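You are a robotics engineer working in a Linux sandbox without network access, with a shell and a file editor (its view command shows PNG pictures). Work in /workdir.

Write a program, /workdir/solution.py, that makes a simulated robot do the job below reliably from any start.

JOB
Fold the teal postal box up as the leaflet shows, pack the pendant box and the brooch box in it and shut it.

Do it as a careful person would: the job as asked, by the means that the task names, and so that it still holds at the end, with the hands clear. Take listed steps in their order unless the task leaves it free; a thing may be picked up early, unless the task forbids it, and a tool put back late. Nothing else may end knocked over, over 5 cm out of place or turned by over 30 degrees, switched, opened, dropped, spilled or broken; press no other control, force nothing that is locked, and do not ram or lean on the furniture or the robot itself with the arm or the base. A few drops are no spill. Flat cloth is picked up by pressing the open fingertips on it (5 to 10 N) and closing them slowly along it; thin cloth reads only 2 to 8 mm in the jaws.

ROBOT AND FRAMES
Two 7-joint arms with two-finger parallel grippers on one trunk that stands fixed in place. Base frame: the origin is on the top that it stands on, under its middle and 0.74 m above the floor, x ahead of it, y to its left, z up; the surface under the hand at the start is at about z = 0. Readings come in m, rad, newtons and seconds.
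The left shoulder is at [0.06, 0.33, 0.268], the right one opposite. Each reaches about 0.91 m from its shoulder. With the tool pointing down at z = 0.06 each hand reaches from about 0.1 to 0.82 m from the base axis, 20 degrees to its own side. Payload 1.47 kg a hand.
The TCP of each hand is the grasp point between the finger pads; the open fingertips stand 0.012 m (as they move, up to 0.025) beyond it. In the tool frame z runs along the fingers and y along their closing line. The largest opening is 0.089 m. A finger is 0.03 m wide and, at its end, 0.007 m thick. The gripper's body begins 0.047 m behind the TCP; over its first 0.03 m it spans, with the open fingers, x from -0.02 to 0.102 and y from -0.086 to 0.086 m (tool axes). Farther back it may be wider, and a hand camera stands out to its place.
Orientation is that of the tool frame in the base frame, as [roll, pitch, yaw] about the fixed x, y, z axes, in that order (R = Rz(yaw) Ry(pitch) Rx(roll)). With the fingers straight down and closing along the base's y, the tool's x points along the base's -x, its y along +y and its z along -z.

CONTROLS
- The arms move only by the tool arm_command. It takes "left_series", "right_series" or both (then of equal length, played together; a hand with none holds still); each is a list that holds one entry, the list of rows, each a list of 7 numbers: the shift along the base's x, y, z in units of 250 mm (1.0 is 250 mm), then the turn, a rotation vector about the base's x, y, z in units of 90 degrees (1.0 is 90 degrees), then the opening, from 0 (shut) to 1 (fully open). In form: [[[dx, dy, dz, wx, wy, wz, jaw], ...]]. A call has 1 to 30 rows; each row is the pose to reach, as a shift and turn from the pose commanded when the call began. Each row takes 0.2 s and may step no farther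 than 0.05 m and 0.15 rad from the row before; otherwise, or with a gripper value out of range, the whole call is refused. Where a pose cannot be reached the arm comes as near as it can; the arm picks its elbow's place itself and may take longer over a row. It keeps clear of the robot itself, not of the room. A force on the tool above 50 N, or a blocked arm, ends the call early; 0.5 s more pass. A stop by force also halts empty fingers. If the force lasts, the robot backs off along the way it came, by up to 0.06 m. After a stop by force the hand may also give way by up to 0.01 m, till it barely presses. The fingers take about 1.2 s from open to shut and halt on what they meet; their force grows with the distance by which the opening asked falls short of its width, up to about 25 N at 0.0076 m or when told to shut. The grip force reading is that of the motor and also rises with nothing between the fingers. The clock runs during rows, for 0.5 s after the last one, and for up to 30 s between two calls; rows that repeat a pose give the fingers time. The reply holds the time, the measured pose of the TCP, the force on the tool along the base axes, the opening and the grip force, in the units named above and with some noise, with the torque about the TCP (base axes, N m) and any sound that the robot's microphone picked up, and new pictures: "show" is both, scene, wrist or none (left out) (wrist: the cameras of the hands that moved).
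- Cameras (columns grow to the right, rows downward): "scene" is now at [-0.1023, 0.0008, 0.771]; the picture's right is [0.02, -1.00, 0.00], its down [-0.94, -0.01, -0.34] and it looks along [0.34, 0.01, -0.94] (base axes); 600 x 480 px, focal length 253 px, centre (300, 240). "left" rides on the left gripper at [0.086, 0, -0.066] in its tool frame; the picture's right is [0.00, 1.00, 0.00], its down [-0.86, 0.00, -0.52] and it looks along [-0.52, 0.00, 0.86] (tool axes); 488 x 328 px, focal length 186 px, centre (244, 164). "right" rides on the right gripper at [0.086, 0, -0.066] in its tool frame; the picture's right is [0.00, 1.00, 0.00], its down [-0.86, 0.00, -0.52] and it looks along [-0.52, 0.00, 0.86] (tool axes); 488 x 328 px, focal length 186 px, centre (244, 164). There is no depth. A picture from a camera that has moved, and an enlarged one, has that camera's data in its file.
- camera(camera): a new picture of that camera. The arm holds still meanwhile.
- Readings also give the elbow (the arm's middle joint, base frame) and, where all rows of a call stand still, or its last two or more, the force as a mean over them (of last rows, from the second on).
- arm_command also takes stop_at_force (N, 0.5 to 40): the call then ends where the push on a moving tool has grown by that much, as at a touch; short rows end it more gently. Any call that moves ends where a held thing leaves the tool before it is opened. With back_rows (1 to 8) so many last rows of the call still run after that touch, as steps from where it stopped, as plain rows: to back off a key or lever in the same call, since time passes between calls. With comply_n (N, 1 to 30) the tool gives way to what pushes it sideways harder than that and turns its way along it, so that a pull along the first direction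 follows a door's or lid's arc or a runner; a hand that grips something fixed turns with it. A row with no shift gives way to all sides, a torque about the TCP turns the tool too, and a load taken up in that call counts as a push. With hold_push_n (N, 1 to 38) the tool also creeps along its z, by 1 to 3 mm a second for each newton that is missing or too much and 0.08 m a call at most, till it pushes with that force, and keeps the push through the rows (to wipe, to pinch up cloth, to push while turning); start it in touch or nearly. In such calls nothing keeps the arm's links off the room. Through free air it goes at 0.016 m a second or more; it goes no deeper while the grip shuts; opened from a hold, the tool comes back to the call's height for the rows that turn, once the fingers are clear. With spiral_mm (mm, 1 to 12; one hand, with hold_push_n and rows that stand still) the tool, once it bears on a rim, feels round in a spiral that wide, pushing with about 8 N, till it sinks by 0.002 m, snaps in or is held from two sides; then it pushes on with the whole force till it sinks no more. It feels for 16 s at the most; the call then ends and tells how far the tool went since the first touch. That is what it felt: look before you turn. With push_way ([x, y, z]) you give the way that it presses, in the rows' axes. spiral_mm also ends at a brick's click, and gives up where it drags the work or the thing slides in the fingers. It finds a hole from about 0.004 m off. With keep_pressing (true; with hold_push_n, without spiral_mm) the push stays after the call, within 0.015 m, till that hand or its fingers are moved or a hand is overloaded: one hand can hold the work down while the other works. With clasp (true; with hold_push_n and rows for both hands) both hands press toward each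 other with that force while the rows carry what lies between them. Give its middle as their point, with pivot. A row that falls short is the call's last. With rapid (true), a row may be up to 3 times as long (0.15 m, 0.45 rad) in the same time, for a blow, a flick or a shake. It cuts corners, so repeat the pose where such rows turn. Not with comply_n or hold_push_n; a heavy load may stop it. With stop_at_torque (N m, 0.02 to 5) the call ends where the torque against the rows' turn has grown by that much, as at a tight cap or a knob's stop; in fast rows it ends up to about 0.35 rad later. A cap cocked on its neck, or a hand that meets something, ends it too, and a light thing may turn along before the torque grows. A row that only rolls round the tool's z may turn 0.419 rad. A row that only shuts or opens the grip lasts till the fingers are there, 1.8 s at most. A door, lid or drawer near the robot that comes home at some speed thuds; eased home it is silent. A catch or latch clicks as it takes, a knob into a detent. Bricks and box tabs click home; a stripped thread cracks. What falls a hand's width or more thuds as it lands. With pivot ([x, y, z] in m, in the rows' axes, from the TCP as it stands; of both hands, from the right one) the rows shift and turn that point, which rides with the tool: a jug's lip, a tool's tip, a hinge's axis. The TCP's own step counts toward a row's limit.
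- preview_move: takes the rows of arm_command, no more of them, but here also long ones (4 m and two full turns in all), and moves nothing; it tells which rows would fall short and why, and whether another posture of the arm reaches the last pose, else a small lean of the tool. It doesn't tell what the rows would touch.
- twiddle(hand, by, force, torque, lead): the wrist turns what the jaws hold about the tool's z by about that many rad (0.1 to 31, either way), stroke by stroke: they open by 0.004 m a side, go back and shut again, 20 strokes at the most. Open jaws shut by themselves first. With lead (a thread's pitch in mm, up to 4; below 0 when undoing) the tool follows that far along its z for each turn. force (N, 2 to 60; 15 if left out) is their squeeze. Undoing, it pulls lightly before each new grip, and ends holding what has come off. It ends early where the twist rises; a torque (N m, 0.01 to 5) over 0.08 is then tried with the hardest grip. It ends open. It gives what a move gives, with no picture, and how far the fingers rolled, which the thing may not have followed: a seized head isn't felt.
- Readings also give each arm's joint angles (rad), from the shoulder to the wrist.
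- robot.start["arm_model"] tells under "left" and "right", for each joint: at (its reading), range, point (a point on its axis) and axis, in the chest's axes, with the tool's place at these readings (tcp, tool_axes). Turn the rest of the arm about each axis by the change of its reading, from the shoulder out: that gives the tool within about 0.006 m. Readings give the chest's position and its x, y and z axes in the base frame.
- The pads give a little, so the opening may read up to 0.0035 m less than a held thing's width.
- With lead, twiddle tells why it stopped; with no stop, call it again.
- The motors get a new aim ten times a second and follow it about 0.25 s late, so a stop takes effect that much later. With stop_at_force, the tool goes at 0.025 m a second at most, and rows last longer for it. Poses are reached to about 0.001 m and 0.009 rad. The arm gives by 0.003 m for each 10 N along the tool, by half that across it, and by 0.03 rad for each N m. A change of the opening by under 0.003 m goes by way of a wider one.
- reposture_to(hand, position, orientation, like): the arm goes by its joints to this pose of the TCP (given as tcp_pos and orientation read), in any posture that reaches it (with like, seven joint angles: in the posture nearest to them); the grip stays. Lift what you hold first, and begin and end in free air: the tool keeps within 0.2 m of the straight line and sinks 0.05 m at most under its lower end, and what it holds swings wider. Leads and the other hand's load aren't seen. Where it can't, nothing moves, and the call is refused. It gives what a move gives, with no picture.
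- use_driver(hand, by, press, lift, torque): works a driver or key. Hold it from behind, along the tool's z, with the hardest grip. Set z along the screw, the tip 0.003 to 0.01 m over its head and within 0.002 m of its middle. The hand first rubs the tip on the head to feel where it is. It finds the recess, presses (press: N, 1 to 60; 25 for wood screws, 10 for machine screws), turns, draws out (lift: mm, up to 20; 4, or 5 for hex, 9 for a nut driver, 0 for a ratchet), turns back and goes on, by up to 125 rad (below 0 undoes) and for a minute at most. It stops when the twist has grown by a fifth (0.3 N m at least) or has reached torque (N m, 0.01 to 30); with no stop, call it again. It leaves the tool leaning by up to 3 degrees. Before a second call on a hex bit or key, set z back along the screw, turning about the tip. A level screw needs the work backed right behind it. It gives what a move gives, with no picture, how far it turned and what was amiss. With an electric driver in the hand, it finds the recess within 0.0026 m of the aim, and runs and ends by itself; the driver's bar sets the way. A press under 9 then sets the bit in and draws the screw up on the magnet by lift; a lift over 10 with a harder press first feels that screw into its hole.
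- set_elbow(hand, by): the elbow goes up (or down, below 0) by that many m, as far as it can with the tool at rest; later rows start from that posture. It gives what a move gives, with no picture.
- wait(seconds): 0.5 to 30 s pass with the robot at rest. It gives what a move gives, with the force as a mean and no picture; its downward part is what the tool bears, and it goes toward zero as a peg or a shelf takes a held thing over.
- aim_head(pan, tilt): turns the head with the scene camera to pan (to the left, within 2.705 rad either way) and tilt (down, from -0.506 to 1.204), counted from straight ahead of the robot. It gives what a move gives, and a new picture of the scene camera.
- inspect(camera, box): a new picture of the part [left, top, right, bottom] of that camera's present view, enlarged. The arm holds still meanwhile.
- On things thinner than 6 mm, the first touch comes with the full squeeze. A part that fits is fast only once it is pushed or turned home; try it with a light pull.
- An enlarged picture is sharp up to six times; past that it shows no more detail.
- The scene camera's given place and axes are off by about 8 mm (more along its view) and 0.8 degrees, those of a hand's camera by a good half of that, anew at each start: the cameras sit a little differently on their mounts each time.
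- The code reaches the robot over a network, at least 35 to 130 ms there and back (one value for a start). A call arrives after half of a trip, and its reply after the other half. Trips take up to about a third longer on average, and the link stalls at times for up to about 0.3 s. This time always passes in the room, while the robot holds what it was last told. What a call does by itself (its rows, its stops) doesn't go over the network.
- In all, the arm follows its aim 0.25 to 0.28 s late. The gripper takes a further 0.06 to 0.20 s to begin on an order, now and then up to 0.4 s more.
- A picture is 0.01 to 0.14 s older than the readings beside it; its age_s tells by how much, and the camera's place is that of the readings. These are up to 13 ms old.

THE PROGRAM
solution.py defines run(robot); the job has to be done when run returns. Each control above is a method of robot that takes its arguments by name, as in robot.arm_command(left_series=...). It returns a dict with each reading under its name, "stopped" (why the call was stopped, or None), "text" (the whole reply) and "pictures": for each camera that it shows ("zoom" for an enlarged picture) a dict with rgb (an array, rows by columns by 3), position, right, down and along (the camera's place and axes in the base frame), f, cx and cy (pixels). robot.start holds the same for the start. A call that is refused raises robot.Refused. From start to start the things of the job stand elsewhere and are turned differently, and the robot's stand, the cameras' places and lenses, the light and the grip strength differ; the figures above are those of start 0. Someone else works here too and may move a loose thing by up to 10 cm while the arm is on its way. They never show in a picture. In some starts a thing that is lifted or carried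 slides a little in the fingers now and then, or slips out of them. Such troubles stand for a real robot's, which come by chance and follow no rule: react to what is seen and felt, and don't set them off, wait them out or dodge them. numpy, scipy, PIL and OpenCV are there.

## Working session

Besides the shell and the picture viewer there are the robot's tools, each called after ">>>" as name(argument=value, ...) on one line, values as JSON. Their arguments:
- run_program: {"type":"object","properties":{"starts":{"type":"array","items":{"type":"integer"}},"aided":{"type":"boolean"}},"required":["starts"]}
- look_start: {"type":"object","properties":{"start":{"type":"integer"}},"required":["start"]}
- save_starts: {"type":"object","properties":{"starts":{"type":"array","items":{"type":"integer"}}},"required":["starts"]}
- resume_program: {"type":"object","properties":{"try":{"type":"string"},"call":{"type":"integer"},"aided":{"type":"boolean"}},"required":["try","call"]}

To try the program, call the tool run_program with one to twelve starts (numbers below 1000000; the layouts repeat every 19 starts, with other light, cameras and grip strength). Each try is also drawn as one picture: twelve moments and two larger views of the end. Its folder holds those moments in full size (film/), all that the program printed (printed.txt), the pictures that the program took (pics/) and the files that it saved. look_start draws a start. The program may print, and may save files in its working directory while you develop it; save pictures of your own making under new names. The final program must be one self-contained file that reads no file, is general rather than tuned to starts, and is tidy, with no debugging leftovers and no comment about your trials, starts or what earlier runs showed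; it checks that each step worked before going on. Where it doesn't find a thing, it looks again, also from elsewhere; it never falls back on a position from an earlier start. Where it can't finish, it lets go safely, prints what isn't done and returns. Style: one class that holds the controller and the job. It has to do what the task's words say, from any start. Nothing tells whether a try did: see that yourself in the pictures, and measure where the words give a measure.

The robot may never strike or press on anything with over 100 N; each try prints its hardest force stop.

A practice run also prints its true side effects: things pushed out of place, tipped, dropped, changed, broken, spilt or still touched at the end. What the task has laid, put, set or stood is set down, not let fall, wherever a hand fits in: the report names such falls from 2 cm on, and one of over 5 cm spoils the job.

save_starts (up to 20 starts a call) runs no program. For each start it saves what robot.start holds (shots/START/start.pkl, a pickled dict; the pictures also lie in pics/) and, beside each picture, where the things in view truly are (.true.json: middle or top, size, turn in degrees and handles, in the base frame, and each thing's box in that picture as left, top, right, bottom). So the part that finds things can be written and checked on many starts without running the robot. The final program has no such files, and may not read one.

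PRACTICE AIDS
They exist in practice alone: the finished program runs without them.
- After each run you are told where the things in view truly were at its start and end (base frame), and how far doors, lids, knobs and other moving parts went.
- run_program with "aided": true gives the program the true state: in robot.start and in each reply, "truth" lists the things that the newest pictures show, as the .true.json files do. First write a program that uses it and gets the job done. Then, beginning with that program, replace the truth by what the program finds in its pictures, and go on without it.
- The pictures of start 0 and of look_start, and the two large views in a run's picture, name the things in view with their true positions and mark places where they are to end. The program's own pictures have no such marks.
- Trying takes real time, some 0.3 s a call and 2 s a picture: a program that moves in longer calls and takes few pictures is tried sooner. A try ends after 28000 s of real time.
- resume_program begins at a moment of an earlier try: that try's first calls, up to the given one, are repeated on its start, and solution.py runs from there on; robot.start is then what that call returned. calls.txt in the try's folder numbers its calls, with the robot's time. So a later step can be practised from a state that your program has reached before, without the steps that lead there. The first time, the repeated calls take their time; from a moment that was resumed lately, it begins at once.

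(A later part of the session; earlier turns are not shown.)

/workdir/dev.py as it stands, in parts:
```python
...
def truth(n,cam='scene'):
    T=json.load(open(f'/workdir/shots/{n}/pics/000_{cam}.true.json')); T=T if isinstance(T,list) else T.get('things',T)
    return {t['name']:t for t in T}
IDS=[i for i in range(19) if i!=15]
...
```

```bash
cd /workdir; cat dev.py t3.py; cat lib0.py
```

```text
"offline helpers"
import glob,pickle,json,sys,time
import numpy as np
np.set_printoptions(precision=1,suppress=True,linewidth=200)
def load(extra=''):
    fs=sorted(glob.glob('/workdir/src/*.py')); g={'__name__':'sol'}
    src=''.join(open(f).read() for f in fs); open('/tmp/sol.py','w').write(src)
    exec(compile(src,'/tmp/sol.py','exec'),g); return g
class Fake:
    class Refused(Exception): pass
    def __init__(s,n): s.start=pickle.load(open(f'/workdir/shots/{n}/start.pkl','rb'))
def truth(n,cam='scene'):
    T=json.load(open(f'/workdir/shots/{n}/pics/000_{cam}.true.json')); T=T if isinstance(T,list) else T.get('things',T)
    return {t['name']:t for t in T}
IDS=[i for i in range(19) if i!=15]
def sheet(ims,cols,out='/workdir/pics/a.png'):
    import cv2
    h=max(i.shape[0] for i in ims); w=max(i.shape[1] for i in ims); M=np.zeros((h*((len(ims)+cols-1)//cols),w*cols,3),np.uint8)
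    for k,i in enumerate(ims): M[k//cols*h:k//cols*h+i.shape[0],k%cols*w:k%cols*w+i.shape[1]]=i if i.ndim==3 else i[...,None]
    cv2.imwrite(out,M[...,::-1])
from dev import *; import cv2
S=load(); ims=[]; W={}
for n in IDS:
    t0=time.time(); r=Fake(n); T=truth(n); g=S['BoxFolder'](r); p=r.start['pictures']['scene']; v=g.see('scene',p)
    g.find_table([v]); v=g.see('scene',p); g.poses['postal box']=g.find('postal box',[v]); t1=time.time()
    def err(k,pose,per=360,off=0):
        if pose is None: return 'NONE'
        if k not in T: return '?'+str(pose)
        d=pose-np.r_[np.array(T[k]['centre'][:2])*1000+off,T[k]['yaw']]; d[2]=S['wrap'](d[2],per); return d
    e=err('teal postal box',g.pose)
    tp=np.r_[np.array(T['teal postal box']['centre'][:2])*1000,T['teal postal box']['yaw']]
    g.find_leaflet([v])
    for k in S['ITEMS']: g.poses[k]=g.find(k,[v])
    lf=None if g.leaflet is None else g.leaflet+np.r_[S['ray'](g.leaflet[2]+90)*96.5,0]
    print(n,g.table,g.edge_heights//1000,'box',e,'leaf',err('postal box leaflet',lf,180),'p',err('pendant box',g.poses['pendant box'],180),'b',err('brooch box',g.poses['brooch box'],90),f'{t1-t0:.1f} {time.time()-t1:.1f}')
    W[n]=dict(table=g.table,edge_heights=g.edge_heights,leaflet=g.leaflet,poses={**g.poses,**{k:np.r_[np.array(T[k]['centre'][:2])*1000,T[k]['yaw']] for k in S['ITEMS']}})
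    if n in(0,3,6,7,8,9):
        im=p['rgb'].copy(); im[v.hidden]//=2
        for P in (S['place'](np.array([[600,400,0],[-600,400,0],[-600,-400,0],[600,-400,0]]),g.table),S['place'](np.array([[210,0,0],[-210,0,0],[-210,134,265],[210,134,265]]),g.leaflet)):
            cv2.polylines(im,[g.project(v,P).round().astype('i4')],True,(255,0,0))
        ims.append(im)
sheet(ims,3); pickle.dump(W,open('worlds.pkl','wb'))
import numpy as np, pickle, time, re
from scipy.spatial.transform import Rotation as Rot
np.set_printoptions(precision=4, suppress=True, linewidth=200)
HANDS=('left','right')
def Rz(a): return Rot.from_rotvec([0,0,a]).as_matrix()
def Rv(v): return Rot.from_rotvec(v).as_matrix()
def down(yaw):
    "tool down, tool x (camera side) along yaw"
    return Rz(yaw)@np.diag([1.,-1,-1])
class Rig:
    def __init__(s,robot):
        s.robot=robot; s.r=robot.start; s.cmd={}; s.n=0
        for h in HANDS: s.cmd[h]=s.meas(h)+[min(1,s.r[h+'_gripper_width']/0.089)]
    def meas(s,h):
        return [np.array(s.r[h+'_tcp_pos']),Rot.from_euler('xyz',s.r[h+'_orientation']).as_matrix()]
    def call(s,name,**k):
        s.n+=1
        r=getattr(s.robot,name)(**k)
        if 'left_tcp_pos' in r: s.r=r
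        return r
    def go(s,left=None,right=None,step=0.04,turn=0.13,hold=0,**k):
        "left/right: lists of (p,R,jaw) way points (None keeps)"
        W={h:w for h,w in (('left',left),('right',right)) if w is not None}
        W={h:(w if isinstance(w,list) else [w]) for h,w in W.items()}
        cur={h:list(s.cmd[h]) for h in W}; rows={h:[] for h in W}
        for i in range(max(map(len,W.values()))):
            n=1; tg={}
            for h in W:
                w=W[h][min(i,len(W[h])-1)]
                tg[h]=[c if x is None else np.array(x,float) for c,x in zip(cur[h],w)]
                n=max(n,np.linalg.norm(tg[h][0]-cur[h][0])/step,np.linalg.norm(Rot.from_matrix(tg[h][1]@cur[h][1].T).as_rotvec())/turn)
            n=int(np.ceil(n-1e-9))
            for h in W:
                w=Rot.from_matrix(tg[h][1]@cur[h][1].T).as_rotvec()
                for j in range(1,n+1):
                    t=j/n; rows[h].append([cur[h][0]*(1-t)+tg[h][0]*t,Rv(w*t)@cur[h][1],float(cur[h][2]*(1-t)+tg[h][2]*t)])
                cur[h]=tg[h]
        for h in W: rows[h]+= [rows[h][-1]]*hold
        for h in W:
            j=s.cmd[h][2]; rows[h]=[list(x) for x in rows[h]]
            for i,x in enumerate(rows[h]):
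                run=x[2]
                if abs(x[2]-j)>=0.04 and not 0<abs(rows[h][-1][2]-x[2])<0.04: j=x[2]
                x[2]=j
        N=len(next(iter(rows.values()))); show=k.pop('show',None); a=0; again=0
        while a<N:
            kk=dict(k); b=min(N,a+30)
            if show and b==N: kk['show']=show
            for h in rows:
                p0,R0,_=s.cmd[h]
                kk[h+'_series']=[[[*((p-p0)/0.25).tolist(),*(Rot.from_matrix(R@R0.T).as_rotvec()/(np.pi/2)).tolist(),float(np.clip(j,0,1))] for p,R,j in rows[h][a:b]]]
            r=s.call('arm_command',**kk)
            if not r['stopped']:
                for h in rows: s.cmd[h]=list(rows[h][b-1])
                for h in rows:
                    if max(abs(x) for x in r[h+'_joint angles'][::2])>3.03: raise RuntimeError(f'{h} at limit {r[h+"_joint angles"]}')
                a=b; continue
            print('STOP',s.n,r['stopped'][:70])
            want={h:list(s.cmd[h]) for h in HANDS}
            i=min(b-1,a+max(0,int(re.search(r'row (\d+)',r['stopped']).group(1))-1))
            s.call('wait',seconds=0.6)
            for h in HANDS:
                if h!=s.pressing: s.cmd[h][:2]=s.meas(h)
            print('    ',s.r['left_force'],s.r['right_force'])
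            if 'held thing' not in r['stopped'] or again>3: raise RuntimeError(r['stopped'])
            again+=1
            for h in rows: s.cmd[h][2]=rows[h][i][2]
            s.go(**{h:tuple(rows[h][i] if h in rows else want[h]) for h in HANDS if h!=s.pressing},step=0.01)
            a=i+1
        return r
    def rep(s,tag=''):
        out=f'[{s.n}] {tag} t={s.r["time"]}'
        for h in HANDS:
            p,R=s.meas(h); e=(p-s.cmd[h][0])*1000
            out+=f'\n   {h[0]} p={p} err={e.round(1)} ea={np.linalg.norm(Rot.from_matrix(R@s.cmd[h][1].T).as_rotvec()):.3f} F={s.r[h+"_force"]} w={s.r[h+"_gripper_width"]} q={s.r[h+"_joint angles"]}'
        print(out)
    def extra(s,r):
        for l in r['text'].split('\n'):
            if not l.startswith(('time','left_','right_','chest','head','left joints','right joints','stops so')): print('   !',l)
def tiplen(jaw):
    return 0.012+np.sqrt(0.055**2-(0.035465-0.0445*(1-jaw))**2)-0.042039
def truth(r):
    return {t['name'].replace('teal postal box','').strip() or 'box':t for t in r.get('truth',[])}
LAST={}
def angles(r):
    T=truth(r); T0=T
    T={k:t for k,t in T.items() if 'now' not in t or abs(t['now']-LAST.get(k,0))>1.4}
    LAST.update({k:t['now'] for k,t in T.items() if 'now' in t})
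    s=', '.join(f"{''.join(w[0] for w in k.split()) if k not in('lid','left lid wing','right lid wing') else k.replace(' lid ','').replace('eft','').replace('ight','')}={t['now']:.0f}" for k,t in sorted(T.items()) if 'now' in t)
    if 'box' in T: s+=" | "+' '.join(f"{x*1000:.0f}" for x in T['box']['centre'])+f" y{T['box']['yaw']:.0f} t{T['box']['tilt']}"
    return s
```

```bash
cd /workdir; cat lib2.py; cat exp_shut.py
```

```text
def ori(cam,to=0,lean=0):
    "tool down, camera toward cam (deg, box frame), top leaned toward 'to' by lean"
    t=D(to); return Rv(D(lean)*np.array([-np.sin(t),np.cos(t),0]))@down(D(cam))
def dirv(a): return np.array([np.cos(D(a)),np.sin(D(a))])
OTHER={'left':'right','right':'left'}
class K(G):
    pressing=None
    def P(s,uv,z,R,w,ref=(0,0)):
        "way point: the point ref (tool x,y in mm) of the fingertip plane at uv,z (box mm); w opening mm"
        p=np.array([uv[0],uv[1],z],float)-R[:,:2]@np.array(ref,float)
        return s.W(*p,R,w/89)
    def low(s,R,w):
        return abs(R[2,0])*15+abs(R[2,1])*(w/2+6.5)
    def face(s,R,w,n):
        a,b=n@R[:2,:2]
        return (-15*np.sign(a),0) if abs(a)>abs(b) else (0,-(w/2+6.5)*np.sign(b))
    def touch(s,p,n,R,w):
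        "way point at which the fingertips touch the plane (p,n) near p"
        C=np.array([R[:,:2]@[a*15,b*(w/2+6.5)] for a in(-1,1) for b in(-1,1)]); d=C@n
        k=np.exp(-(d-d.min())/1.5); c=k@C/k.sum(); c+=n*(d.min()-c@n)
        return s.W(*(p-c),R,w/89)
    def mv(s,h,way,**k): return s.go(**{h:way},**k)
    def up(s,h,z=0.10):
        if s.pressing==h: s.follow()
        p,R,j=s.cmd[h]; s.mv(h,[(p,R,min(1,j+0.05)),(np.r_[p[:2],max(z,p[2])],R,min(1,j+0.05))],hold=2)
        if s.pressing==h:
            s.pressing=None; e=s.meas(h)[0]-s.cmd[h][0]; s.cmd[h][0]=s.cmd[h][0]+e
    def hold(s,h,uv,R,w=60,z=3,deep=6):
        lo=s.low(R,w)
        s.mv(h,[s.P(uv,z+70+lo,R,w),s.P(uv,z+8+lo,R,w)])
        s.mv(h,s.P(uv,z+1+lo,R,w),step=0.005)
        s.press(h)
    def press(s,h,N=28):
        s.mv(h,(None,None,None),hold=5,hold_push_n=N,keep_pressing=True,push_way=[0,0,-1]); s.pressing=h; s.pin=s.meas(h)[0]
    def follow(s):
        p=s.meas(s.pressing)[0]; s.c[:2]+=(p-s.pin)[:2]; s.pin=p
    def bite(s,h,pt,n,L,N):
        "press the finger sides on a flat edge; returns edge place and interference"
        s.mv(h,[pt(L+8,60),pt(L+8,8)])
        s.mv(h,pt(L+8,-0.5),step=0.004,hold=1); f0=s.F(h)[:2]@n; t0=s.tip(h)[:2]@n
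        for r in (L-3,L-6,L-9):
            s.mv(h,pt(r,-0.5),step=0.003,hold=1)
            if s.F(h)[:2]@n-f0>3: break
        else: raise RuntimeError('no edge')
        rc=L+8+s.tip(h)[:2]@n-t0; d=N/1.6
        s.mv(h,[pt(rc-d,-2.5),pt(rc-d,3.5)],step=0.002,hold=1); f=s.F(h)[:2]@n-f0
        print(f'   bite edge {rc-L:.1f} f {f:.1f} z {s.tip(h)[2]}')
        return rc-L,d+np.clip((N-f)/1.6,-2,3)
    def crack(s,h,hinge,out,L,R,w=25,N=12,top=38,pr=False):
        n=dirv(out); hinge=np.array(hinge,float)
        ref=s.face(R,w,n)
        def pt(r,z): return s.P(hinge+n*r,z,R,w,ref)
        e,d=s.bite(h,pt,n,L,N); dz=np.clip(3.5-s.tip(h)[2],-2,3)
        s.mv(h,[pt(L*np.cos(a)+e-d,dz+L*np.sin(a)) for a in D(np.linspace(7,top,7))],step=0.002)
        f=s.F(h)[:2]@n; print(f'   top f {f:.1f} z {s.tip(h)[2]}')
        if f<3: raise RuntimeError('slipped')
        s.mv(h,[pt(L+5+e,L*np.sin(D(top))-2),pt(L+5+e,1.5)],step=0.006)
        t0=s.tip(h)[:2]@n; f0=s.F(h)[:2]@n
        for r in (L+e-4,L+e-7,L+e-10,L+e-13):
            s.mv(h,pt(r,1.5),step=0.003,hold=1)
            if s.F(h)[:2]@n-f0>2: break
        else: raise RuntimeError('no edge')
        e2=L+5+e+s.tip(h)[:2]@n-t0-L*np.cos(D(16))
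        print(f'   regrab e {e2:.1f} f {s.F(h)[:2]@n:.1f} holder shift {(s.B.T@(s.meas(s.pressing)[0]-s.pin))[:2]@n*1000:.1f}')
        return e2
    def fold(s,h,hinge,out,L,R,w,end,dwell=0,rho=None,lean=0,pr=False):
        n=dirv(out); rho=rho or L-12; e=s.crack(h,hinge,out,L,R,w); hinge=np.array(hinge,float)+n*e
        ref=s.face(R,w,n)
        def pt(th):
            t=D(th)
            if th<=90: return s.P(hinge+n*(L*np.cos(t)+1.5*np.sin(t)-np.interp(th,(20,60),(2.5,0))),L*np.sin(t)-np.interp(th,(50,90),(L*0.24,L-rho)),R,w,ref)
            return s.touch(np.r_[hinge+n*(rho*np.cos(t)+1.5*np.sin(t)),1.5+rho*np.sin(t)-1.5*np.cos(t)],np.r_[n*np.sin(t),-np.cos(t)],Rv(D(lean*min(1,(th-90)/30))*np.array([-n[1],n[0],0]))@R,w)
        s.mv(h,[pt(a) for a in list(range(20,int(end),10))+[end]],step=0.01)
        if pr: s.st('folded',h,hands=(h,))
        if dwell: s.call('wait',seconds=dwell)
        s.mv(h,[pt(a) for a in np.arange(end-15,75,-15)]+[s.P(hinge+n*25,L-10,R,w,ref),s.P(hinge+n*28,L+25,R,w,ref)],step=0.02)
    def goto(s,h,way):
        p,R,j=way; a=s.arm[h]; q=np.array(s.r[h+'_joint angles']); p0,R0,_=s.cmd[h]; w=logR(R@R0.T); ok=True
        for t in np.linspace(0,1,16)[1:]:
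            q=a.ik(p0+(p-p0)*t,Rv(w*t)@R0,q)
            ok&=bool(np.all((q>a.lim[:,0]+0.1)&(q<a.lim[:,1]-0.1)))
        if ok and abs(q[2])<0.45: return s.mv(h,way)
        s.repost(h,p,R)
        if abs(j-s.cmd[h][2])>0.04: s.mv(h,way)
    def ear(s,h,su,sv,R,end=140,w=8,rho=38,z=12,dwell=0,pr=False,a0=0):
        hinge=np.array([su*89.,sv*61.])
        C=np.array([R[:2,:2]@[a*15,b*(w/2+6.5)] for a in(-1,1) for b in(-1,1)]+[R[:2,:2]@[a*8,b*(w/2+12.5)] for a in(-1,1) for b in(-1,1)])
        def pt(ph,gap=0,z=z):
            t=D(ph); d=np.array([-su*np.sin(t),sv*np.cos(t)]); n=np.array([su*np.cos(t),sv*np.sin(t)])
            return s.P(hinge+d*rho+n*(1.5+gap-(C@n).min()),z,R,w)
        s.mv(h,[pt(a0,22 if a0==0 else 2,75),pt(a0,22 if a0==0 else 2)])
        s.mv(h,[pt(a) for a in list(range(a0,int(end),15))+[end]],step=0.012)
        if pr: s.st('ear in',h,hands=(h,))
        if dwell: s.call('wait',seconds=dwell)
        s.mv(h,[pt(a) for a in np.arange(end-20,65,-20)]+[pt(60),pt(60,0,75)],step=0.025)
    def sync(s,cam='scene'):
        r=s.call('camera',camera=cam)
        if 'box' in truth(r): s.frame(*true_frame(r))
        else: print('no box in',cam)
        print(f'[{s.n}] sync',angles(r))
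    def carry(s,h,poses,**k):
        "move the gripped box through poses (x,y,yaw deg)"
        p,R,j=s.cmd[h]; pb=s.B.T@(p-s.c); Rb=s.B.T@R; way=[]
        cur=np.array([s.c[0],s.c[1],np.degrees(s.yaw)])
        for t in poses:
            t=np.array(t,float); n=int(max(1,abs(t[2]-cur[2])/7))
            for i in range(1,n+1):
                x=cur+(t-cur)*i/n; B=Rz(D(x[2])); way.append((np.r_[x[:2],0]+B@pb,B@Rb,j))
            cur=t
        s.mv(h,way,step=0.02,**k); s.frame(cur[0],cur[1],D(cur[2]))
    def curl(s,h):
        R=ori(270); w=25
        def chain(th,al,rho):
            p=np.array([0,1.5])+45.2*dirv(th)+6.5*dirv(th+al/2)+rho*dirv(th+al)+1.5*dirv(th+al-90)
            return -64-p[0],p[1]
        def pt(v,z,R=R): return s.P((0,v),z,R,w,(-15,0))
        e,d=s.bite(h,lambda r,z:pt(-64-r,z),dirv(270),94.5,9); dz=np.clip(3.5-s.tip(h)[2],-2,3)
        way=[]
        for th in (3,6,9,12,16,20,25,30):
            v,z=chain(th,2*th,43); way.append(pt(v-e+d*np.interp(th,(10,25),(1,0.6)),z+dz-max(0,th-10)*0.5,ori(270,270,max(0,th-12)*0.8)))
        s.mv(h,way,step=0.003); print('   curl',s.F(h))
        if s.F(h)[1]>-1.2: raise RuntimeError('slipped')
        R=ori(270,270,20)
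        s.mv(h,[pt(-85,66,R),pt(-50,68,R),pt(-36,62,R)],step=0.006)
        s.mv(h,[pt(-50,72,R),pt(-90,72,R),pt(-150,70,R),pt(-165,90,R)],step=0.015)
    def roll(s,h,cam):
        def J(d,z,lam,w): return s.P((0,-64-d),z,ori(cam,270,lam),w,(0,(w/2)*np.sign(ori(cam)[:2,1]@dirv(270))))
        s.mv(h,[J(122,50,40,42),J(120,14,40,42)]); s.mv(h,[J(100,14,40,42),J(85,23,40,42),J(60,36,40,42)],step=0.012)
        s.mv(h,[J(30,36,40,42),J(12,36,40,42),J(7,36,40,42),J(3.5,36,40,42),J(3.5,30,38,42),J(3.5,24,35,42),J(2.5,26,26,42),J(2,26,18,38),J(2,25,9,34),J(2,24,0,30),J(2,18,0,30),J(2,12,0,26),J(2,6,0,26)],step=0.009,turn=0.085)
    def lock(s,h,cam):
        R=ori(cam)
        s.mv(h,[s.P((0,-57),6,R,18),s.P((0,-60),7,R,0)],step=0.002,hold=4); print('lock w',s.r[h+'_gripper_width'])
        if s.r[h+'_gripper_width']>0.012: raise RuntimeError('not locked')
        s.mv(h,s.P((0,-60.5),7,R,30),hold=1)
        s.mv(h,[s.P((0,-60.5),56,R,30),s.P((0,-53),56,R,4)],hold=2)
        s.mv(h,s.P((0,-53),44,R,4),step=0.003,hold=2); s.extra(s.r)
        s.mv(h,s.P((0,-53),60,R,35))
    def settle(s,h,want=(0,0)):
        s.call('wait',seconds=1.0); f=s.F(h); d=np.clip((f[:2]-want)/1.3,-10,10)
        p,R,j=s.cmd[h]; s.mv(h,(p+s.B@np.r_[d,0]/1000,R,j),step=0.002,hold=4,hold_push_n=34,keep_pressing=True,push_way=[0,0,-1])
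        s.call('wait',seconds=0.8); s.follow(); print('   holder',f,'->',s.F(h))
    def fold2(s,h,hinge,out,L,cam,end,N=12,w=25,lean=0,lean2=10,rho=None,pr=()):
        n=dirv(out); hinge=np.array(hinge,float); rho=rho or L-12
        ya=ori(cam)[:2,1]@n; pad=abs(ya)>0.7
        def place(r,z,m,lam,w):
            "tip corner that leads against the plane with normal m (r,z) at r,z"
            R=ori(cam,out,lam); ys=[np.sign(ya)*w/2,np.sign(ya)*(w/2+6.5)] if pad else [-w/2-6.5,w/2+6.5]
            C=np.array([R[:,:2]@[a,b] for a in(-15,15) for b in ys]); d=C@np.r_[n*m[0],m[1]]
            k=np.exp(-(d-d.min())/0.3); c=k@C/k.sum()
            return s.W(*(np.r_[hinge+n*r,z]-c),R,w/89)
        z0=(6.5 if pad else 30)*np.sin(D(lean))
        pt=lambda r,z: place(r,z+z0,(1,0),lean,w)
        s.mv(h,[pt(L+8,60),pt(L+8,8)]); s.mv(h,pt(L+8,0.2 if pad else -0.5),step=0.004,hold=2); f0=s.F(h)[:2]@n; t0=s.tip(h)
        for r in (L-3,L-6,L-9):
            s.mv(h,pt(r,-0.5),step=0.003,hold=2)
            if s.F(h)[:2]@n-f0>3: break
        else: raise RuntimeError('no edge')
        e=8+(s.tip(h)-t0)[:2]@n; d=N/2.2; z=-1.5; log=''
        for i in range(5):
            s.mv(h,pt(L+e-d,z),step=0.002,hold=3); F=s.F(h); f=F[:2]@n-f0; up=(s.tip(h)-t0)[2]; log+=f' ({d:.1f} {z:.1f}: f{f:.1f} fz{F[2]:.1f} up{up:.1f})'
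            if abs(f-N)<2 and up<0.6 and F[2]<5: break
            d+=np.clip((N-f)/2,-3,3); z+=-up-0.5 if up>0.4 else np.clip((F[2]-2)/4,0,3)
        print(f'   bite edge {e:.1f}',log); dz=z+0.5; hinge+=n*e
        def arc(th):
            t=D(th); lam=np.interp(th,(60,130),(lean,lean2)); ww=np.interp(th,(50,90),(w,25))
            if th<=90:
                r=L*np.cos(t)+1.5*np.sin(t)-d*np.interp(th,(30,70),(1,0))
                z=L*np.sin(t)-np.interp(th,(0,40,90),(0,2,L-rho))+np.interp(th,(40,70),(z0+dz,0))
                return place(r,z,(1,0),lam,ww)
            return place(rho*np.cos(t)+1.5*np.sin(t),1.5+rho*np.sin(t)-1.5*np.cos(t),(np.sin(t),-np.cos(t)),lam,ww)
        ths=[t for t in list(range(5,50,5) if len(pr)<6 else range(4,50,4))+list(range(50,180,10)) if t<end]+[end]; seg=[]
        for th in ths:
            seg.append(arc(th))
            if th in pr or th==90 or th==end:
                s.mv(h,seg,step=0.005 if th<=90 and L<60 else 0.01,hold=1); seg=[]
                if th in pr: print('cmd',(s.B.T@(s.cmd[h][0]+s.cmd[h][1][:,2]*tiplen(s.cmd[h][2])-s.c)*1000).round(1),end=' '); s.st(str(th),h,hands=(h,),wait=0)
        if end>90: s.mv(h,[arc(a) for a in np.arange(end-15,75,-15)]+[place(32,L-10,(1,0),lean,25),place(36,L+25,(1,0),lean,25)],step=0.02)
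        else: s.mv(h,[place(L+10,L*np.sin(D(end))-15,(1,0),lean,w),place(L+10,L*np.sin(D(end))+15,(1,0),lean,w)],step=0.012)
def hinge(b): return np.array([64,1.5])+45.3*dirv(b)
def face(T,r,b=90): return hinge(b)+r*dirv(T)+1.5*dirv(T-90)
def flap(T,ph,rho,b): return hinge(b)+117.7*dirv(T)+rho*dirv(T+ph)+1.5*dirv(T+ph-90)
def run(robot):
    g=K(robot); g.sync('left')
    h,o='left','right'
    if min(LAST['left lid wing'],LAST['right lid wing'])<85 or LAST['lid flap']<35: return
    g.mv(h,[g.P((20,290),120,ori(90),25),g.P((48,230),120,ori(0,90,25),88)])
    R=ori(-90,270,32)
    g.up(o,0.14); g.repost(o,*g.P((-25,-70),120,R,50)[:2]); g.mv(o,[g.P((-25,-70),120,R,50),g.P((-25,-70),54,R,50)]); g.mv(o,g.P((-25,-70),45,R,50),step=0.003); g.press(o,22); g.st('holder',None)
    def pt(p,lean,w=88): return g.P((48,p[0]),p[1],ori(0,90,lean),w,(0,-w/2))
    def edge(b,dep,lean=28,l=0):
        c=hinge(b)+119.2*dirv(b+l)+1.5*dirv(b+l-90); return pt(c-dep*dirv(90-lean),lean)
    def two(a,b):
        d=a-b; return pt(a,-np.degrees(np.arctan2(d[1],d[0])),np.linalg.norm(d))
    g.mv(h,[pt((255,70),28),pt((240,22),28)],hold=2)
    g.mv(h,[edge(14,20),edge(20,18),edge(30,18),edge(40,18),edge(50,18),edge(60,18)],step=0.008); g.st('60',o,hands=(h,))
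    g.mv(h,[pt(face(70,98,68),28),pt(face(80,92,76),28),pt(face(90,84,82),28),pt(face(100,76,86),27),pt(face(110,70,88),26)],step=0.01); g.st('110',o,hands=(h,))
    g.mv(h,[pt(face(120,68),24),pt(face(130,68),21),pt(face(140,68),17),pt(face(148,68),14)],step=0.008); g.st('148',o,hands=(h,))
    def V(T,ph,rho,b=89): return two(face(T,68,b),flap(T,ph,rho,b))
    g.mv(h,[V(148,47,29),V(148,60,29),V(148,72,29)],step=0.003,turn=0.03,hold=2); g.st('flap72',o,hands=(h,))
    g.mv(h,[V(149,85,29,88),V(152,97,29,87)],step=0.003,turn=0.03,hold=2); g.st('flap97',o,hands=(h,))
    def fr(v,z,lean,w=56): return g.P((48,v),z,ori(0,90,lean),w,(0,w/2))
    g.mv(h,[fr(-47,63,-11),fr(-47,54,-15)],step=0.003,turn=0.03,hold=2); g.st('in',o,hands=(h,))
    g.mv(h,[fr(-48,52,-10),fr(-50,52,-5),fr(-56,52,-2)],step=0.002,turn=0.03,hold=2); g.st('down',o,hands=(h,))
    g.mv(h,[fr(-64,56,8),fr(-90,58,12)],step=0.004,turn=0.03,hold=2); g.st('pressed',o,hands=(h,))
    g.mv(h,[fr(-90,70,12),fr(-90,160,12)],step=0.004); g.st('off',o); g.up(o,0.08); g.mv(o,g.P((-25,-150),70,R,55))
    for i in range(3): g.call('wait',seconds=30); LAST.clear(); g.st('end',o,hands=())
```

```bash
cd /workdir; cat lib1.py | head -120; for n in 023 027 035 039; do echo "=== $n"; sed -n '/^def run/,$p' runs/${n}_start18/solution.py; done
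```

```text
class G(Rig):
    def __init__(s,robot,m=None):
        super().__init__(robot)
        m=MODEL
        s.arm={'left':Arm(m['left'],1),'right':Arm(m['right'],-1)}
    def repost(s,h,p,R,q3=0):
        p=np.array(p,float); a=s.arm[h]; q=a.upright(p,R)
        if q3: q=a.ik(p,R,q,q3=q3)
        r=s.call('reposture_to',hand=h,position=p.tolist(),orientation=Rot.from_matrix(R).as_euler('xyz').tolist(),like=q.tolist())
        s.cmd[h][:2]=[p,R]
        if r['stopped']: print('STOP',r['stopped'])
        return r
    def frame(s,x,y,yaw):
        s.c=np.array([x,y,0.]); s.yaw=yaw; s.B=Rz(yaw)
    def W(s,u,v,z,R,jaw):
        "way point from the fingertip middle in box coordinates (mm)"
        Rw=s.B@R
        return (s.c+s.B@np.array([u,v,z])/1000-Rw[:,2]*tiplen(jaw),Rw,jaw)
    def tip(s,h):
        p,R=s.meas(h); return (s.B.T@(p+R[:,2]*tiplen(s.r[h+'_gripper_width']/0.089)-s.c)*1000).round(1)
    def F(s,h): return (s.B.T@np.array(s.r[h+'_force'])).round(1)
    def st(s,tag,cam='scene',wait=0.8,hands=HANDS):
        if wait: s.call('wait',seconds=wait)
        t=' '.join(f"{h[0]}:{s.tip(h)} F{s.F(h)} w{s.r[h+'_gripper_width']*1000:.0f}" for h in hands)
        a=''
        if cam:
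            r=s.call('camera',camera=cam); a=angles(r)
        print(f'[{s.n}] {tag}',t,a)
D=np.radians
def true_frame(r):
    T=truth(r); b=T['box']; c=np.array(b['centre'][:2]); yaw=D(b['yaw'])
    M={'left side':(-86.5,0),'right side':(86.5,0),'back wall':(0,64),'front wall':(0,-64)}
    ax=[]
    A=[(0,0)];Bp=[c]
    for k,m in M.items():
        if k in T: A.append(m); Bp.append(T[k]['pivot'][:2])
    A=np.array(A)/1000; Bp=np.array(Bp); R=Rz(yaw)[:2,:2]
    c=(Bp-A@R.T).mean(0)
    return c[0],c[1],yaw
=== 023
def run(robot):
    g=K(robot); g.sync('right')
    g.go(left=(g.cmd['left'][0]+[0,0.03,0.08],None,None),right=(g.cmd['right'][0]+[0,-0.03,0.08],None,None))
    g.repost('left',*g.P((150,0),100,ori(0),25)[:2]); g.repost('right',*g.P((-50,0),100,ori(180),60)[:2])
    for h,su in (('left',1),('right',-1)):
        o=OTHER[h]; out=90-90*su
        g.hold(o,(-50*su,0),ori(out+180,out+180,8))
        g.crack(h,(86.5*su,0),out,44.5,ori(out))
        g.fold(h,(86.5*su,0),out,44.5,ori(out),25,142,dwell=8)
        g.up(o)
        if su==1: g.go(left=g.P((80,0),90,ori(0),25),right=g.P((-140,0),90,ori(180),25))
    for h,su in (('right',-1),('left',1)):
        o=OTHER[h]; out=90-90*su
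        g.hold(o,(-50*su,0),ori(out+180,out+180,10))
        for sv in (-1,1): g.ear(h,su,sv,ori(out))
        g.up(o)
        if su==-1: g.go(left=g.P((130,0),90,ori(0),8),right=g.P((-80,0),90,ori(180),25))
    g.sync('left')
    h,o='right','left'
    g.go(left=g.P((100,25),120,ori(60),36),right=g.P((-100,-120),120,ori(230),25))
    g.go(left=g.P((0,25),100,ori(90),36),right=g.P((0,-181),100,ori(270),25))
    g.hold(o,(0,25),ori(90,90,25),w=36)
    g.curl(h); g.sync(o); g.roll(h,0); g.up(o,0.06); g.lock(h,0); g.sync(o)
    g.mv(h,[g.P((0,-60.5),56,ori(0),35),g.P((0,-60.5),20,ori(0),35)]); g.mv(h,g.P((0,-60.5),20,ori(0),0),hold=3)
    g.mv(o,(np.array([0.25,0.22,0.16]),down(D(150)),25/89))
    g.carry(h,[(0.33,-0.04,103),(0.33,-0.06,50),(0.30,-0.08,0)])
    g.mv(h,g.P((0,-60.5),20,ori(0),35),hold=1); g.up(h,0.12)
    g.mv(o,g.P((-80,170),100,ori(180),25)); g.mv(h,g.P((100,170),100,ori(0),25)); g.sync('right')
    for h,su,end in (('right',1,165),('left',-1,175)):
        o=OTHER[h]; out=90-90*su
        g.hold(o,(-40*su,172),ori(out+180,out+180,12))
        g.crack(h,(82*su,181),out,36.5,ori(out),pr=True)
        g.fold(h,(82*su,181),out,36.5,ori(out),25,end,dwell=0,lean=10,pr=True)
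        g.st('wing',h,hands=())
        g.up(o)
        if su==1: g.go(right=g.P((70,172),90,ori(0),25),left=g.P((-140,181),90,ori(180),25))
    g.go(right=g.P((40,60),110,ori(-40),25),left=g.P((-60,240),110,ori(140),25))
    g.go(right=g.P((0,120),100,ori(-85),25),left=g.P((0,286),100,ori(90),25))
    h,o='left','right'
    g.hold(o,(0,145),ori(-90,-90,22))
    g.crack(h,(0,227),90,37,ori(90),pr=True)
    g.fold(h,(0,227),90,37,ori(90),25,178,dwell=10,lean=20,pr=True)
    g.up(o); g.sync(h); g.rep()
=== 027
def run(robot):
    g=K(robot); g.sync('left')
    h,o='right','left'
    g.go(left=g.P((150,25),140,ori(0),36),right=g.P((-130,-120),140,ori(230),25))
    g.repost('left',*g.P((100,25),140,ori(90),36)[:2])
    g.go(left=g.P((0,25),100,ori(90),36),right=g.P((0,-181),100,ori(270),25))
    g.hold(o,(0,25),ori(90,90,25),w=36)
    g.curl(h); g.follow(); g.sync(o); g.pin=g.meas(o)[0]; g.roll(h,0); g.up(o,0.06); g.lock(h,0); g.sync(o)
    g.mv(h,[g.P((0,-60.5),56,ori(0),35),g.P((0,-60.5),20,ori(0),35)]); g.mv(h,g.P((0,-60.5),20,ori(0),0),hold=3)
    g.up(o,0.14); g.mv(o,(np.array([0.27,0.18,0.16]),down(D(190)),25/89))
    g.carry(h,[(0.33,-0.04,103),(0.33,-0.06,50),(0.30,-0.08,0)])
    g.mv(h,g.P((0,-60.5),20,ori(0),35),hold=1); g.up(h,0.12)
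    g.mv(o,g.P((-80,170),100,ori(180),25)); g.mv(h,g.P((100,170),100,ori(0),25)); g.sync('right')
    for h,su,end in (('right',1,160),('left',-1,160)):
        o=OTHER[h]; out=90-90*su
        g.hold(o,(-40*su,172),ori(out+180,out+180,12))
        g.fold(h,(82*su,181),out,36.5,ori(out),25,end,dwell=0,lean=10)
        g.up(o); g.sync(h)
        if su==1: g.go(right=g.P((70,172),90,ori(0),25),left=g.P((-140,181),90,ori(180),25))
    g.go(right=g.P((70,40),130,ori(0),25),left=g.P((-30,250),130,ori(180),25))
    g.goto('left',g.P((0,286),130,ori(90),25)); g.goto('right',g.P((0,100),130,ori(-90),25)); g.sync('left')
    h,o='left','right'
    g.hold(o,(0,145),ori(-90,-90,22))
    g.fold(h,(0,227),90,37,ori(90),25,165,dwell=0,lean=20,pr=True)
    g.up(o); g.sync(h)
    # raise the lid
    R=ori(0,270,25)
    g.goto(o,g.P((0,-62),130,ori(0),30))
    g.mv(o,[g.P((0,-61),70,R,30,(0,-15)),g.P((0,-61),51,R,30,(0,-15))],step=0.01); g.press(o,18); g.st('holder',o)
    R=ori(90); w=25
    def pt(v,z,R=R): return g.P((0,v),z,R,w,(-15,0))
    e,d=g.bite(h,lambda r,z:pt(64+r,z),dirv(90),164.5,6)
    g.mv(h,[pt(64+164.5*np.cos(a)+e-d*(1-a/1.2),max(3,164.5*np.sin(a)-20*a)) for a in D(np.arange(4,41,4))],step=0.008); g.st('40',h)
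    g.mv(h,[pt(64+164.5*np.cos(a)+e,164.5*np.sin(a)-20) for a in D(np.arange(50,91,10))],step=0.012); g.st('90',o)
    def lid(a,r=95,lean=0): 
        t=D(a); return g.touch(np.array([0,64-r*np.sin(t)+1.5*np.cos(t),46.8+r*np.cos(t)+1.5*np.sin(t)]),np.array([0,np.cos(t),np.sin(t)]),ori(90,90,lean),w)
    g.mv(h,[lid(a,95,a*0.4) for a in (10,20,30,40,50)],step=0.012); g.st('140',o)
    g.up(o,0.06); g.mv(o,g.P((0,-200),110,ori(0,270,25),30)); g.st('free',o)
    for aa in ((60,70),(75,),(80,),(85,),(90,)):
        g.mv(h,[lid(a,95,20) for a in aa],step=0.006); g.extra(g.r); g.st(str(aa),o,hands=(h,))
    g.mv(h,lid(91.5,95,20),step=0.002,hold=3); g.extra(g.r); g.st('pressed','scene',hands=(h,))
    g.up(h,0.15); g.st('end',o); g.call('wait',seconds=10); g.st('end','scene',hands=())
=== 035
def run(robot):
    g=K(robot); g.sync('right')
    g.go(right=g.P((90,40),110,ori(0),8),left=g.P((-70,40),110,ori(180),8))
    for h,su,end in (('right',1,168),('left',-1,168)):
        o=OTHER[h]; out=90-90*su
        g.hold(o,(-55*su,0),ori(out+180,out+180,10),w=50); g.follow()
        g.ear(h,su,1,ori(out),end=end,a0=55)
        g.up(o); g.sync(h)
        if su==1: g.go(right=g.P((70,0),100,ori(0),25),left=g.P((-90,60),100,ori(180),8))
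    g.go(right=g.P((0,-160),130,ori(0),25),left=g.P((-20,120),130,ori(180),30))
    g.repost('left',*g.P((0,100),130,ori(90),30)[:2])
    g.hold('left',(0,85),ori(90,90,4),w=30); g.settle('left',(0,5))
    g.mv('right',g.P((0,-160),100,ori(-90),25))
    g.fold2('right',(0,64),270,129.5,-90,40,N=9,pr=(10,15,20,30,40))
    g.up('left',0.14); g.st('tilted','left',hands=())
    g.go(right=g.P((40,-100),200,ori(-45),45),left=g.P((-60,181),130,ori(90),45))
    g.mv('right',[g.P((120,0),200,ori(0),45),g.P((110,181),130,ori(0),45)]); g.sync('right')
    g.hold('right',(55,172),ori(0,0,15)); g.settle('right',(6,0)); g.sync('left')
    g.fold2('left',(-82,181),180,36.5,90,172,w=45,lean=6,pr=(20,45,90,172))
    g.up('right'); g.sync('left')
=== 039
def run(robot):
    g=K(robot); g.sync('right')
    g.go(right=g.P((40,-100),200,ori(-45),45),left=g.P((-60,181),130,ori(90),45))
    g.mv('right',[g.P((120,0),200,ori(0),45),g.P((130,181),130,ori(0),25)])
    g.repost('left',*g.P((-50,172),110,ori(180),36)[:2]); g.sync('right')
    g.hold('left',(-40,172),ori(180,180,12),w=60); g.settle('left',(-6,0))
    g.fold2('right',(82,181),0,36.5,0,172)
    g.up('left'); g.sync('right')
    g.go(right=g.P((50,172),110,ori(0),60),left=g.P((-140,181),110,ori(180),25))
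    g.hold('right',(40,172),ori(0,0,12)); g.settle('right',(6,0))
    g.fold2('left',(-82,181),180,36.5,180,172)
    g.up('right'); g.sync('left')
    g.go(right=g.P((60,0),150,ori(0),60),left=g.P((-40,240),150,ori(180),25))
    g.repost('left',*g.P((0,286),130,ori(90),25)[:2]); g.mv('right',g.P((0,100),150,ori(-90),60))
    h,o='left','right'; w=25
    g.hold(o,(0,145),ori(-90,-90,18)); g.settle(o,(0,-6))
    g.fold2(h,(0,227),90,37,90,176,lean2=20)
    g.up(o,0.15); g.sync(h)
    R=ori(-90,270,20)
    g.mv(o,[g.P((0,-72),120,R,60),g.P((0,-72),56,R,60)]); g.mv(o,g.P((0,-72),50,R,60),step=0.003); g.press(o,15); g.st('holder',o)
    def corner(b,l,r=119.2): return np.array([64,1.5])+45.3*dirv(b)+r*dirv(b+l)+1.5*dirv(b+l-90)
    def pt(v,z,R): return g.P((0,v),z,R,w,(-15,0))
    def edge(b,dep,d=0):
        c=corner(b,0); return pt(c[0]-d,c[1]-dep,ori(90))
    g.mv(h,[pt(240,80,ori(90)),pt(240,8,ori(90))])
    g.mv(h,[edge(14,32,2),edge(20,28,2),edge(30,24,2),edge(40,20)],step=0.008)
    g.mv(h,[edge(50,18),edge(60,16),edge(70,16),edge(80,16),edge(88,16)],step=0.012); g.st('88',o,hands=(h,))
    def lid(a,r=95,lean=0):
        t=D(a); return g.touch(np.array([0,64-r*np.sin(t)+1.5*np.cos(t),46.8+r*np.cos(t)+1.5*np.sin(t)]),np.array([0,np.cos(t),np.sin(t)]),ori(90,90,lean),w)
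    g.mv(h,[lid(a,r,l) for a,r,l in ((5,100,0),(15,90,5),(25,80,10),(35,70,15))],step=0.012); g.st('35',o,hands=(h,))
    g.mv(h,[lid(a,r,l) for a,r,l in ((45,62,20),(55,55,25),(62,55,25))],step=0.008); g.st('62',o)
    for aa in ((70,),(75,),(80,)):
        g.mv(h,[lid(a,55,25) for a in aa],step=0.004); g.extra(g.r); g.st(str(aa),o)
    g.up(o,0.07); g.mv(o,g.P((0,-200),110,ori(-90,270,25),30)); g.st('free',o)
    for aa in ((85,),(90,)):
        g.mv(h,[lid(a,55,25) for a in aa],step=0.004); g.extra(g.r); g.st(str(aa),o,hands=(h,))
    g.mv(h,lid(92,55,25),step=0.002,hold=3); g.extra(g.r); g.st('pressed','scene',hands=(h,))
    g.up(h,0.15); g.st('end',o); g.call('wait',seconds=10); g.st('end','scene',hands=())
```

View /workdir/pics/top0.png

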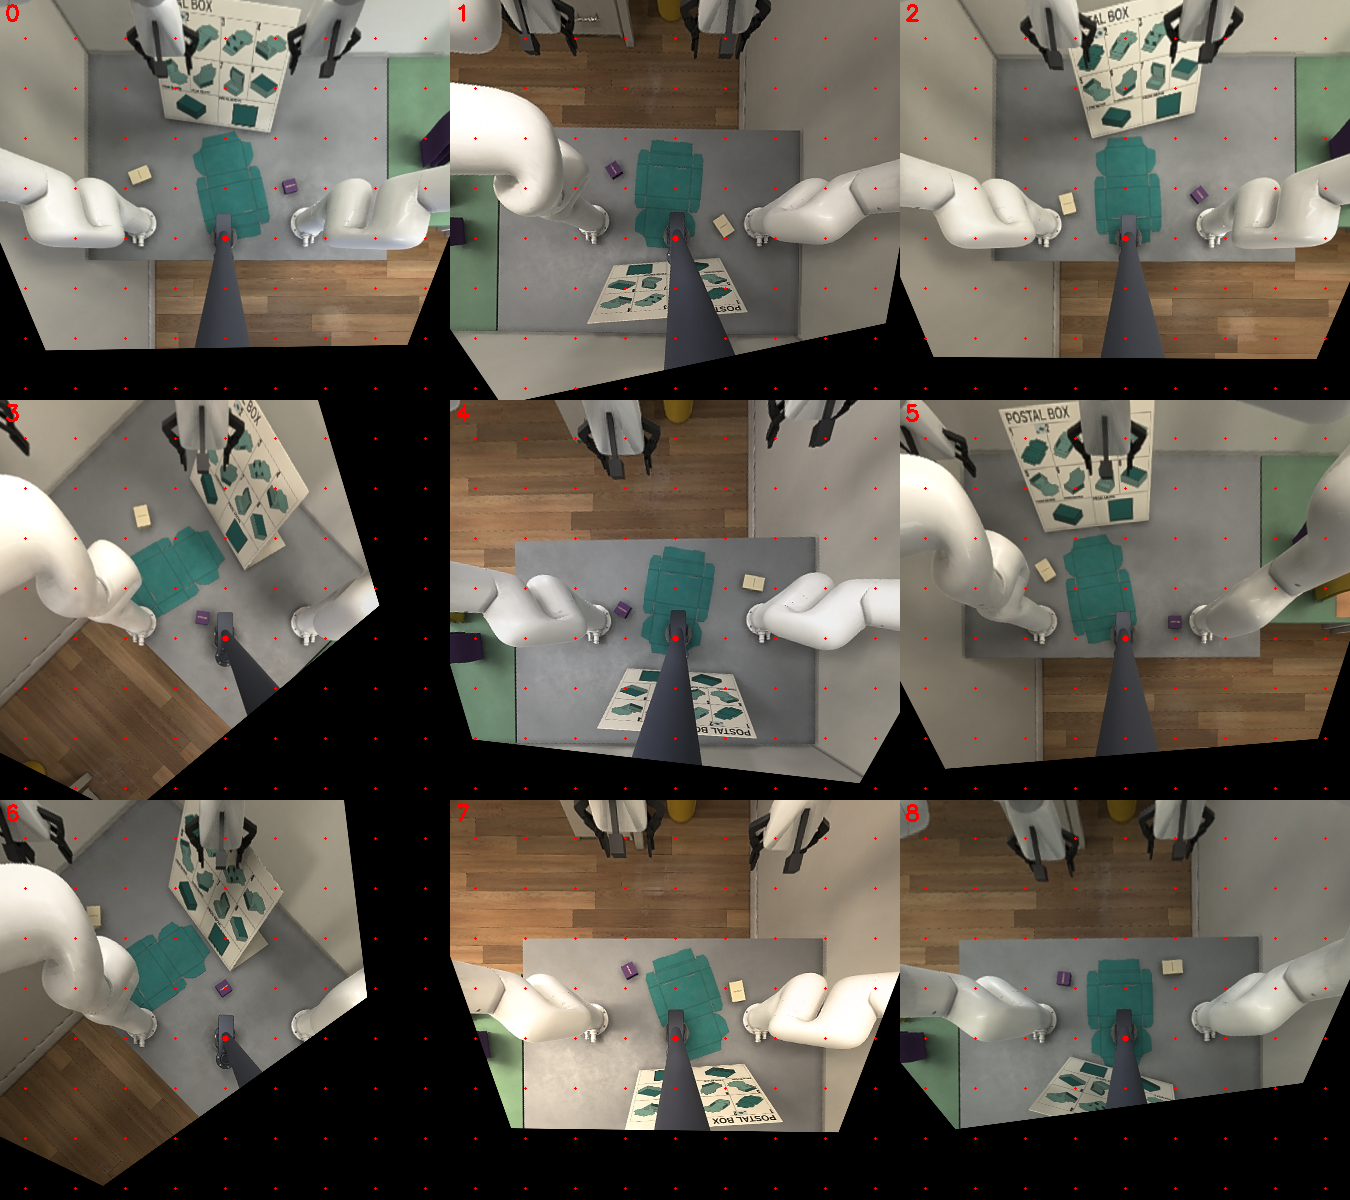

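View /workdir/start0/pics/000_scene.png

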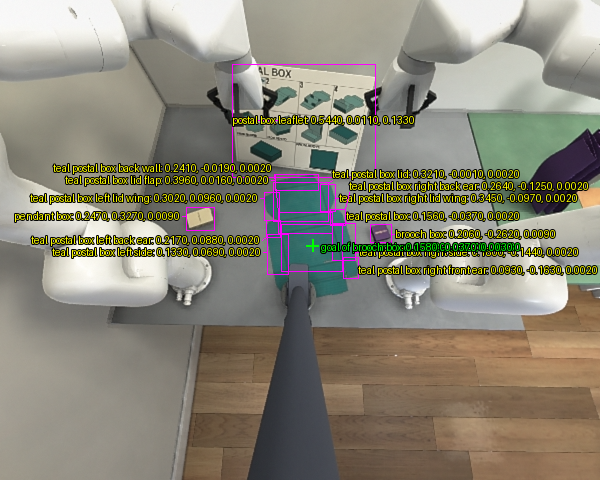

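```bash
cd /workdir; python -c "
from dev import *
for n in IDS:
    T=truth(n)
    print(n, ' | '.join(f\"{k[:6]} {np.round(np.array(T[k]['centre'][:2])*1000)} {T[k]['yaw']:.0f}\" for k in ('teal postal box','postal box leaflet','pendant box','brooch box') if k in T), [k for k in T if 'teal' not in k and k not in ('postal box leaflet','pendant box','brooch box')])
"; ls runs/054_start18; ls runs/054_start18/film
```

```text
0 teal p [156. -37.] -78 | postal [544.  11.] -98 | pendan [247. 327.] -158 | brooch [ 206. -262.] -75 []
1 teal p [222.  34.] 86 | pendan [  46. -183.] -55 | brooch [260. 249.] 34 []
2 teal p [146.   3.] -87 | postal [547. -34.] -76 | pendan [139. 240.] -75 | brooch [ 175. -277.] 39 []
3 teal p [236. 256.] -149 | postal [498. -56.] -149 | pendan [470. 318.] 102 | brooch [77. 84.] 82 []
4 teal p [184.  -1.] 81 | pendan [ 200. -292.] 168 | brooch [102. 219.] 59 []
5 teal p [140.  89.] -80 | postal [537. 116.] -83 | pendan [260. 307.] -58 | brooch [  54. -207.] 90 []
6 teal p [257. 312.] -145 | postal [499.  26.] -144 | pendan [481. 516.] 93 | brooch [203.   4.] 125 []
7 teal p [168. -34.] 109 | pendan [ 167. -241.] 100 | brooch [251. 182.] -153 []
8 teal p [137.  15.] 91 | pendan [ 259. -191.] 3 | brooch [220. 236.] -8 []
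9 teal p [ 99. 164.] -114 | postal [500. 141.] -83 | pendan [216. 430.] -101 | brooch [  92. -136.] 133 []
10 teal p [179. -18.] 76 | pendan [ 135. -214.] -114 | brooch [196. 263.] 97 []
11 teal p [256. 156.] -14 | pendan [ 187. -265.] 161 | brooch [ 12. 202.] 109 []
12 teal p [191. -25.] 78 | pendan [ 259. -233.] -169 | brooch [243. 183.] 29 []
13 teal p [193. -14.] 117 | pendan [ 266. -277.] 63 | brooch [ 85. 215.] -108 []
14 teal p [236. 261.] -154 | postal [516. -48.] -140 | pendan [492. 265.] 66 | brooch [118.  -9.] -78 []
16 teal p [160.   7.] -86 | postal [549.  12.] -100 | pendan [159. 235.] 171 | brooch [ 346. -213.] 143 []
17 teal p [237.  85.] 86 | pendan [  43. -206.] 168 | brooch [200. 361.] 67 []
18 teal p [188. -45.] 101 | pendan [ 240. -261.] -153 | brooch [301. 280.] 22 []
calls.txt
film
film.png
pics
printed.txt
solution.py
00_400s.png
01_421s.png
02_421s.png
03_445s.png
04_445s.png
05_492s.png
06_492s.png
07_524s.png
08_524s.png
09_556s.png
10_556s.png
11_557s.png
```

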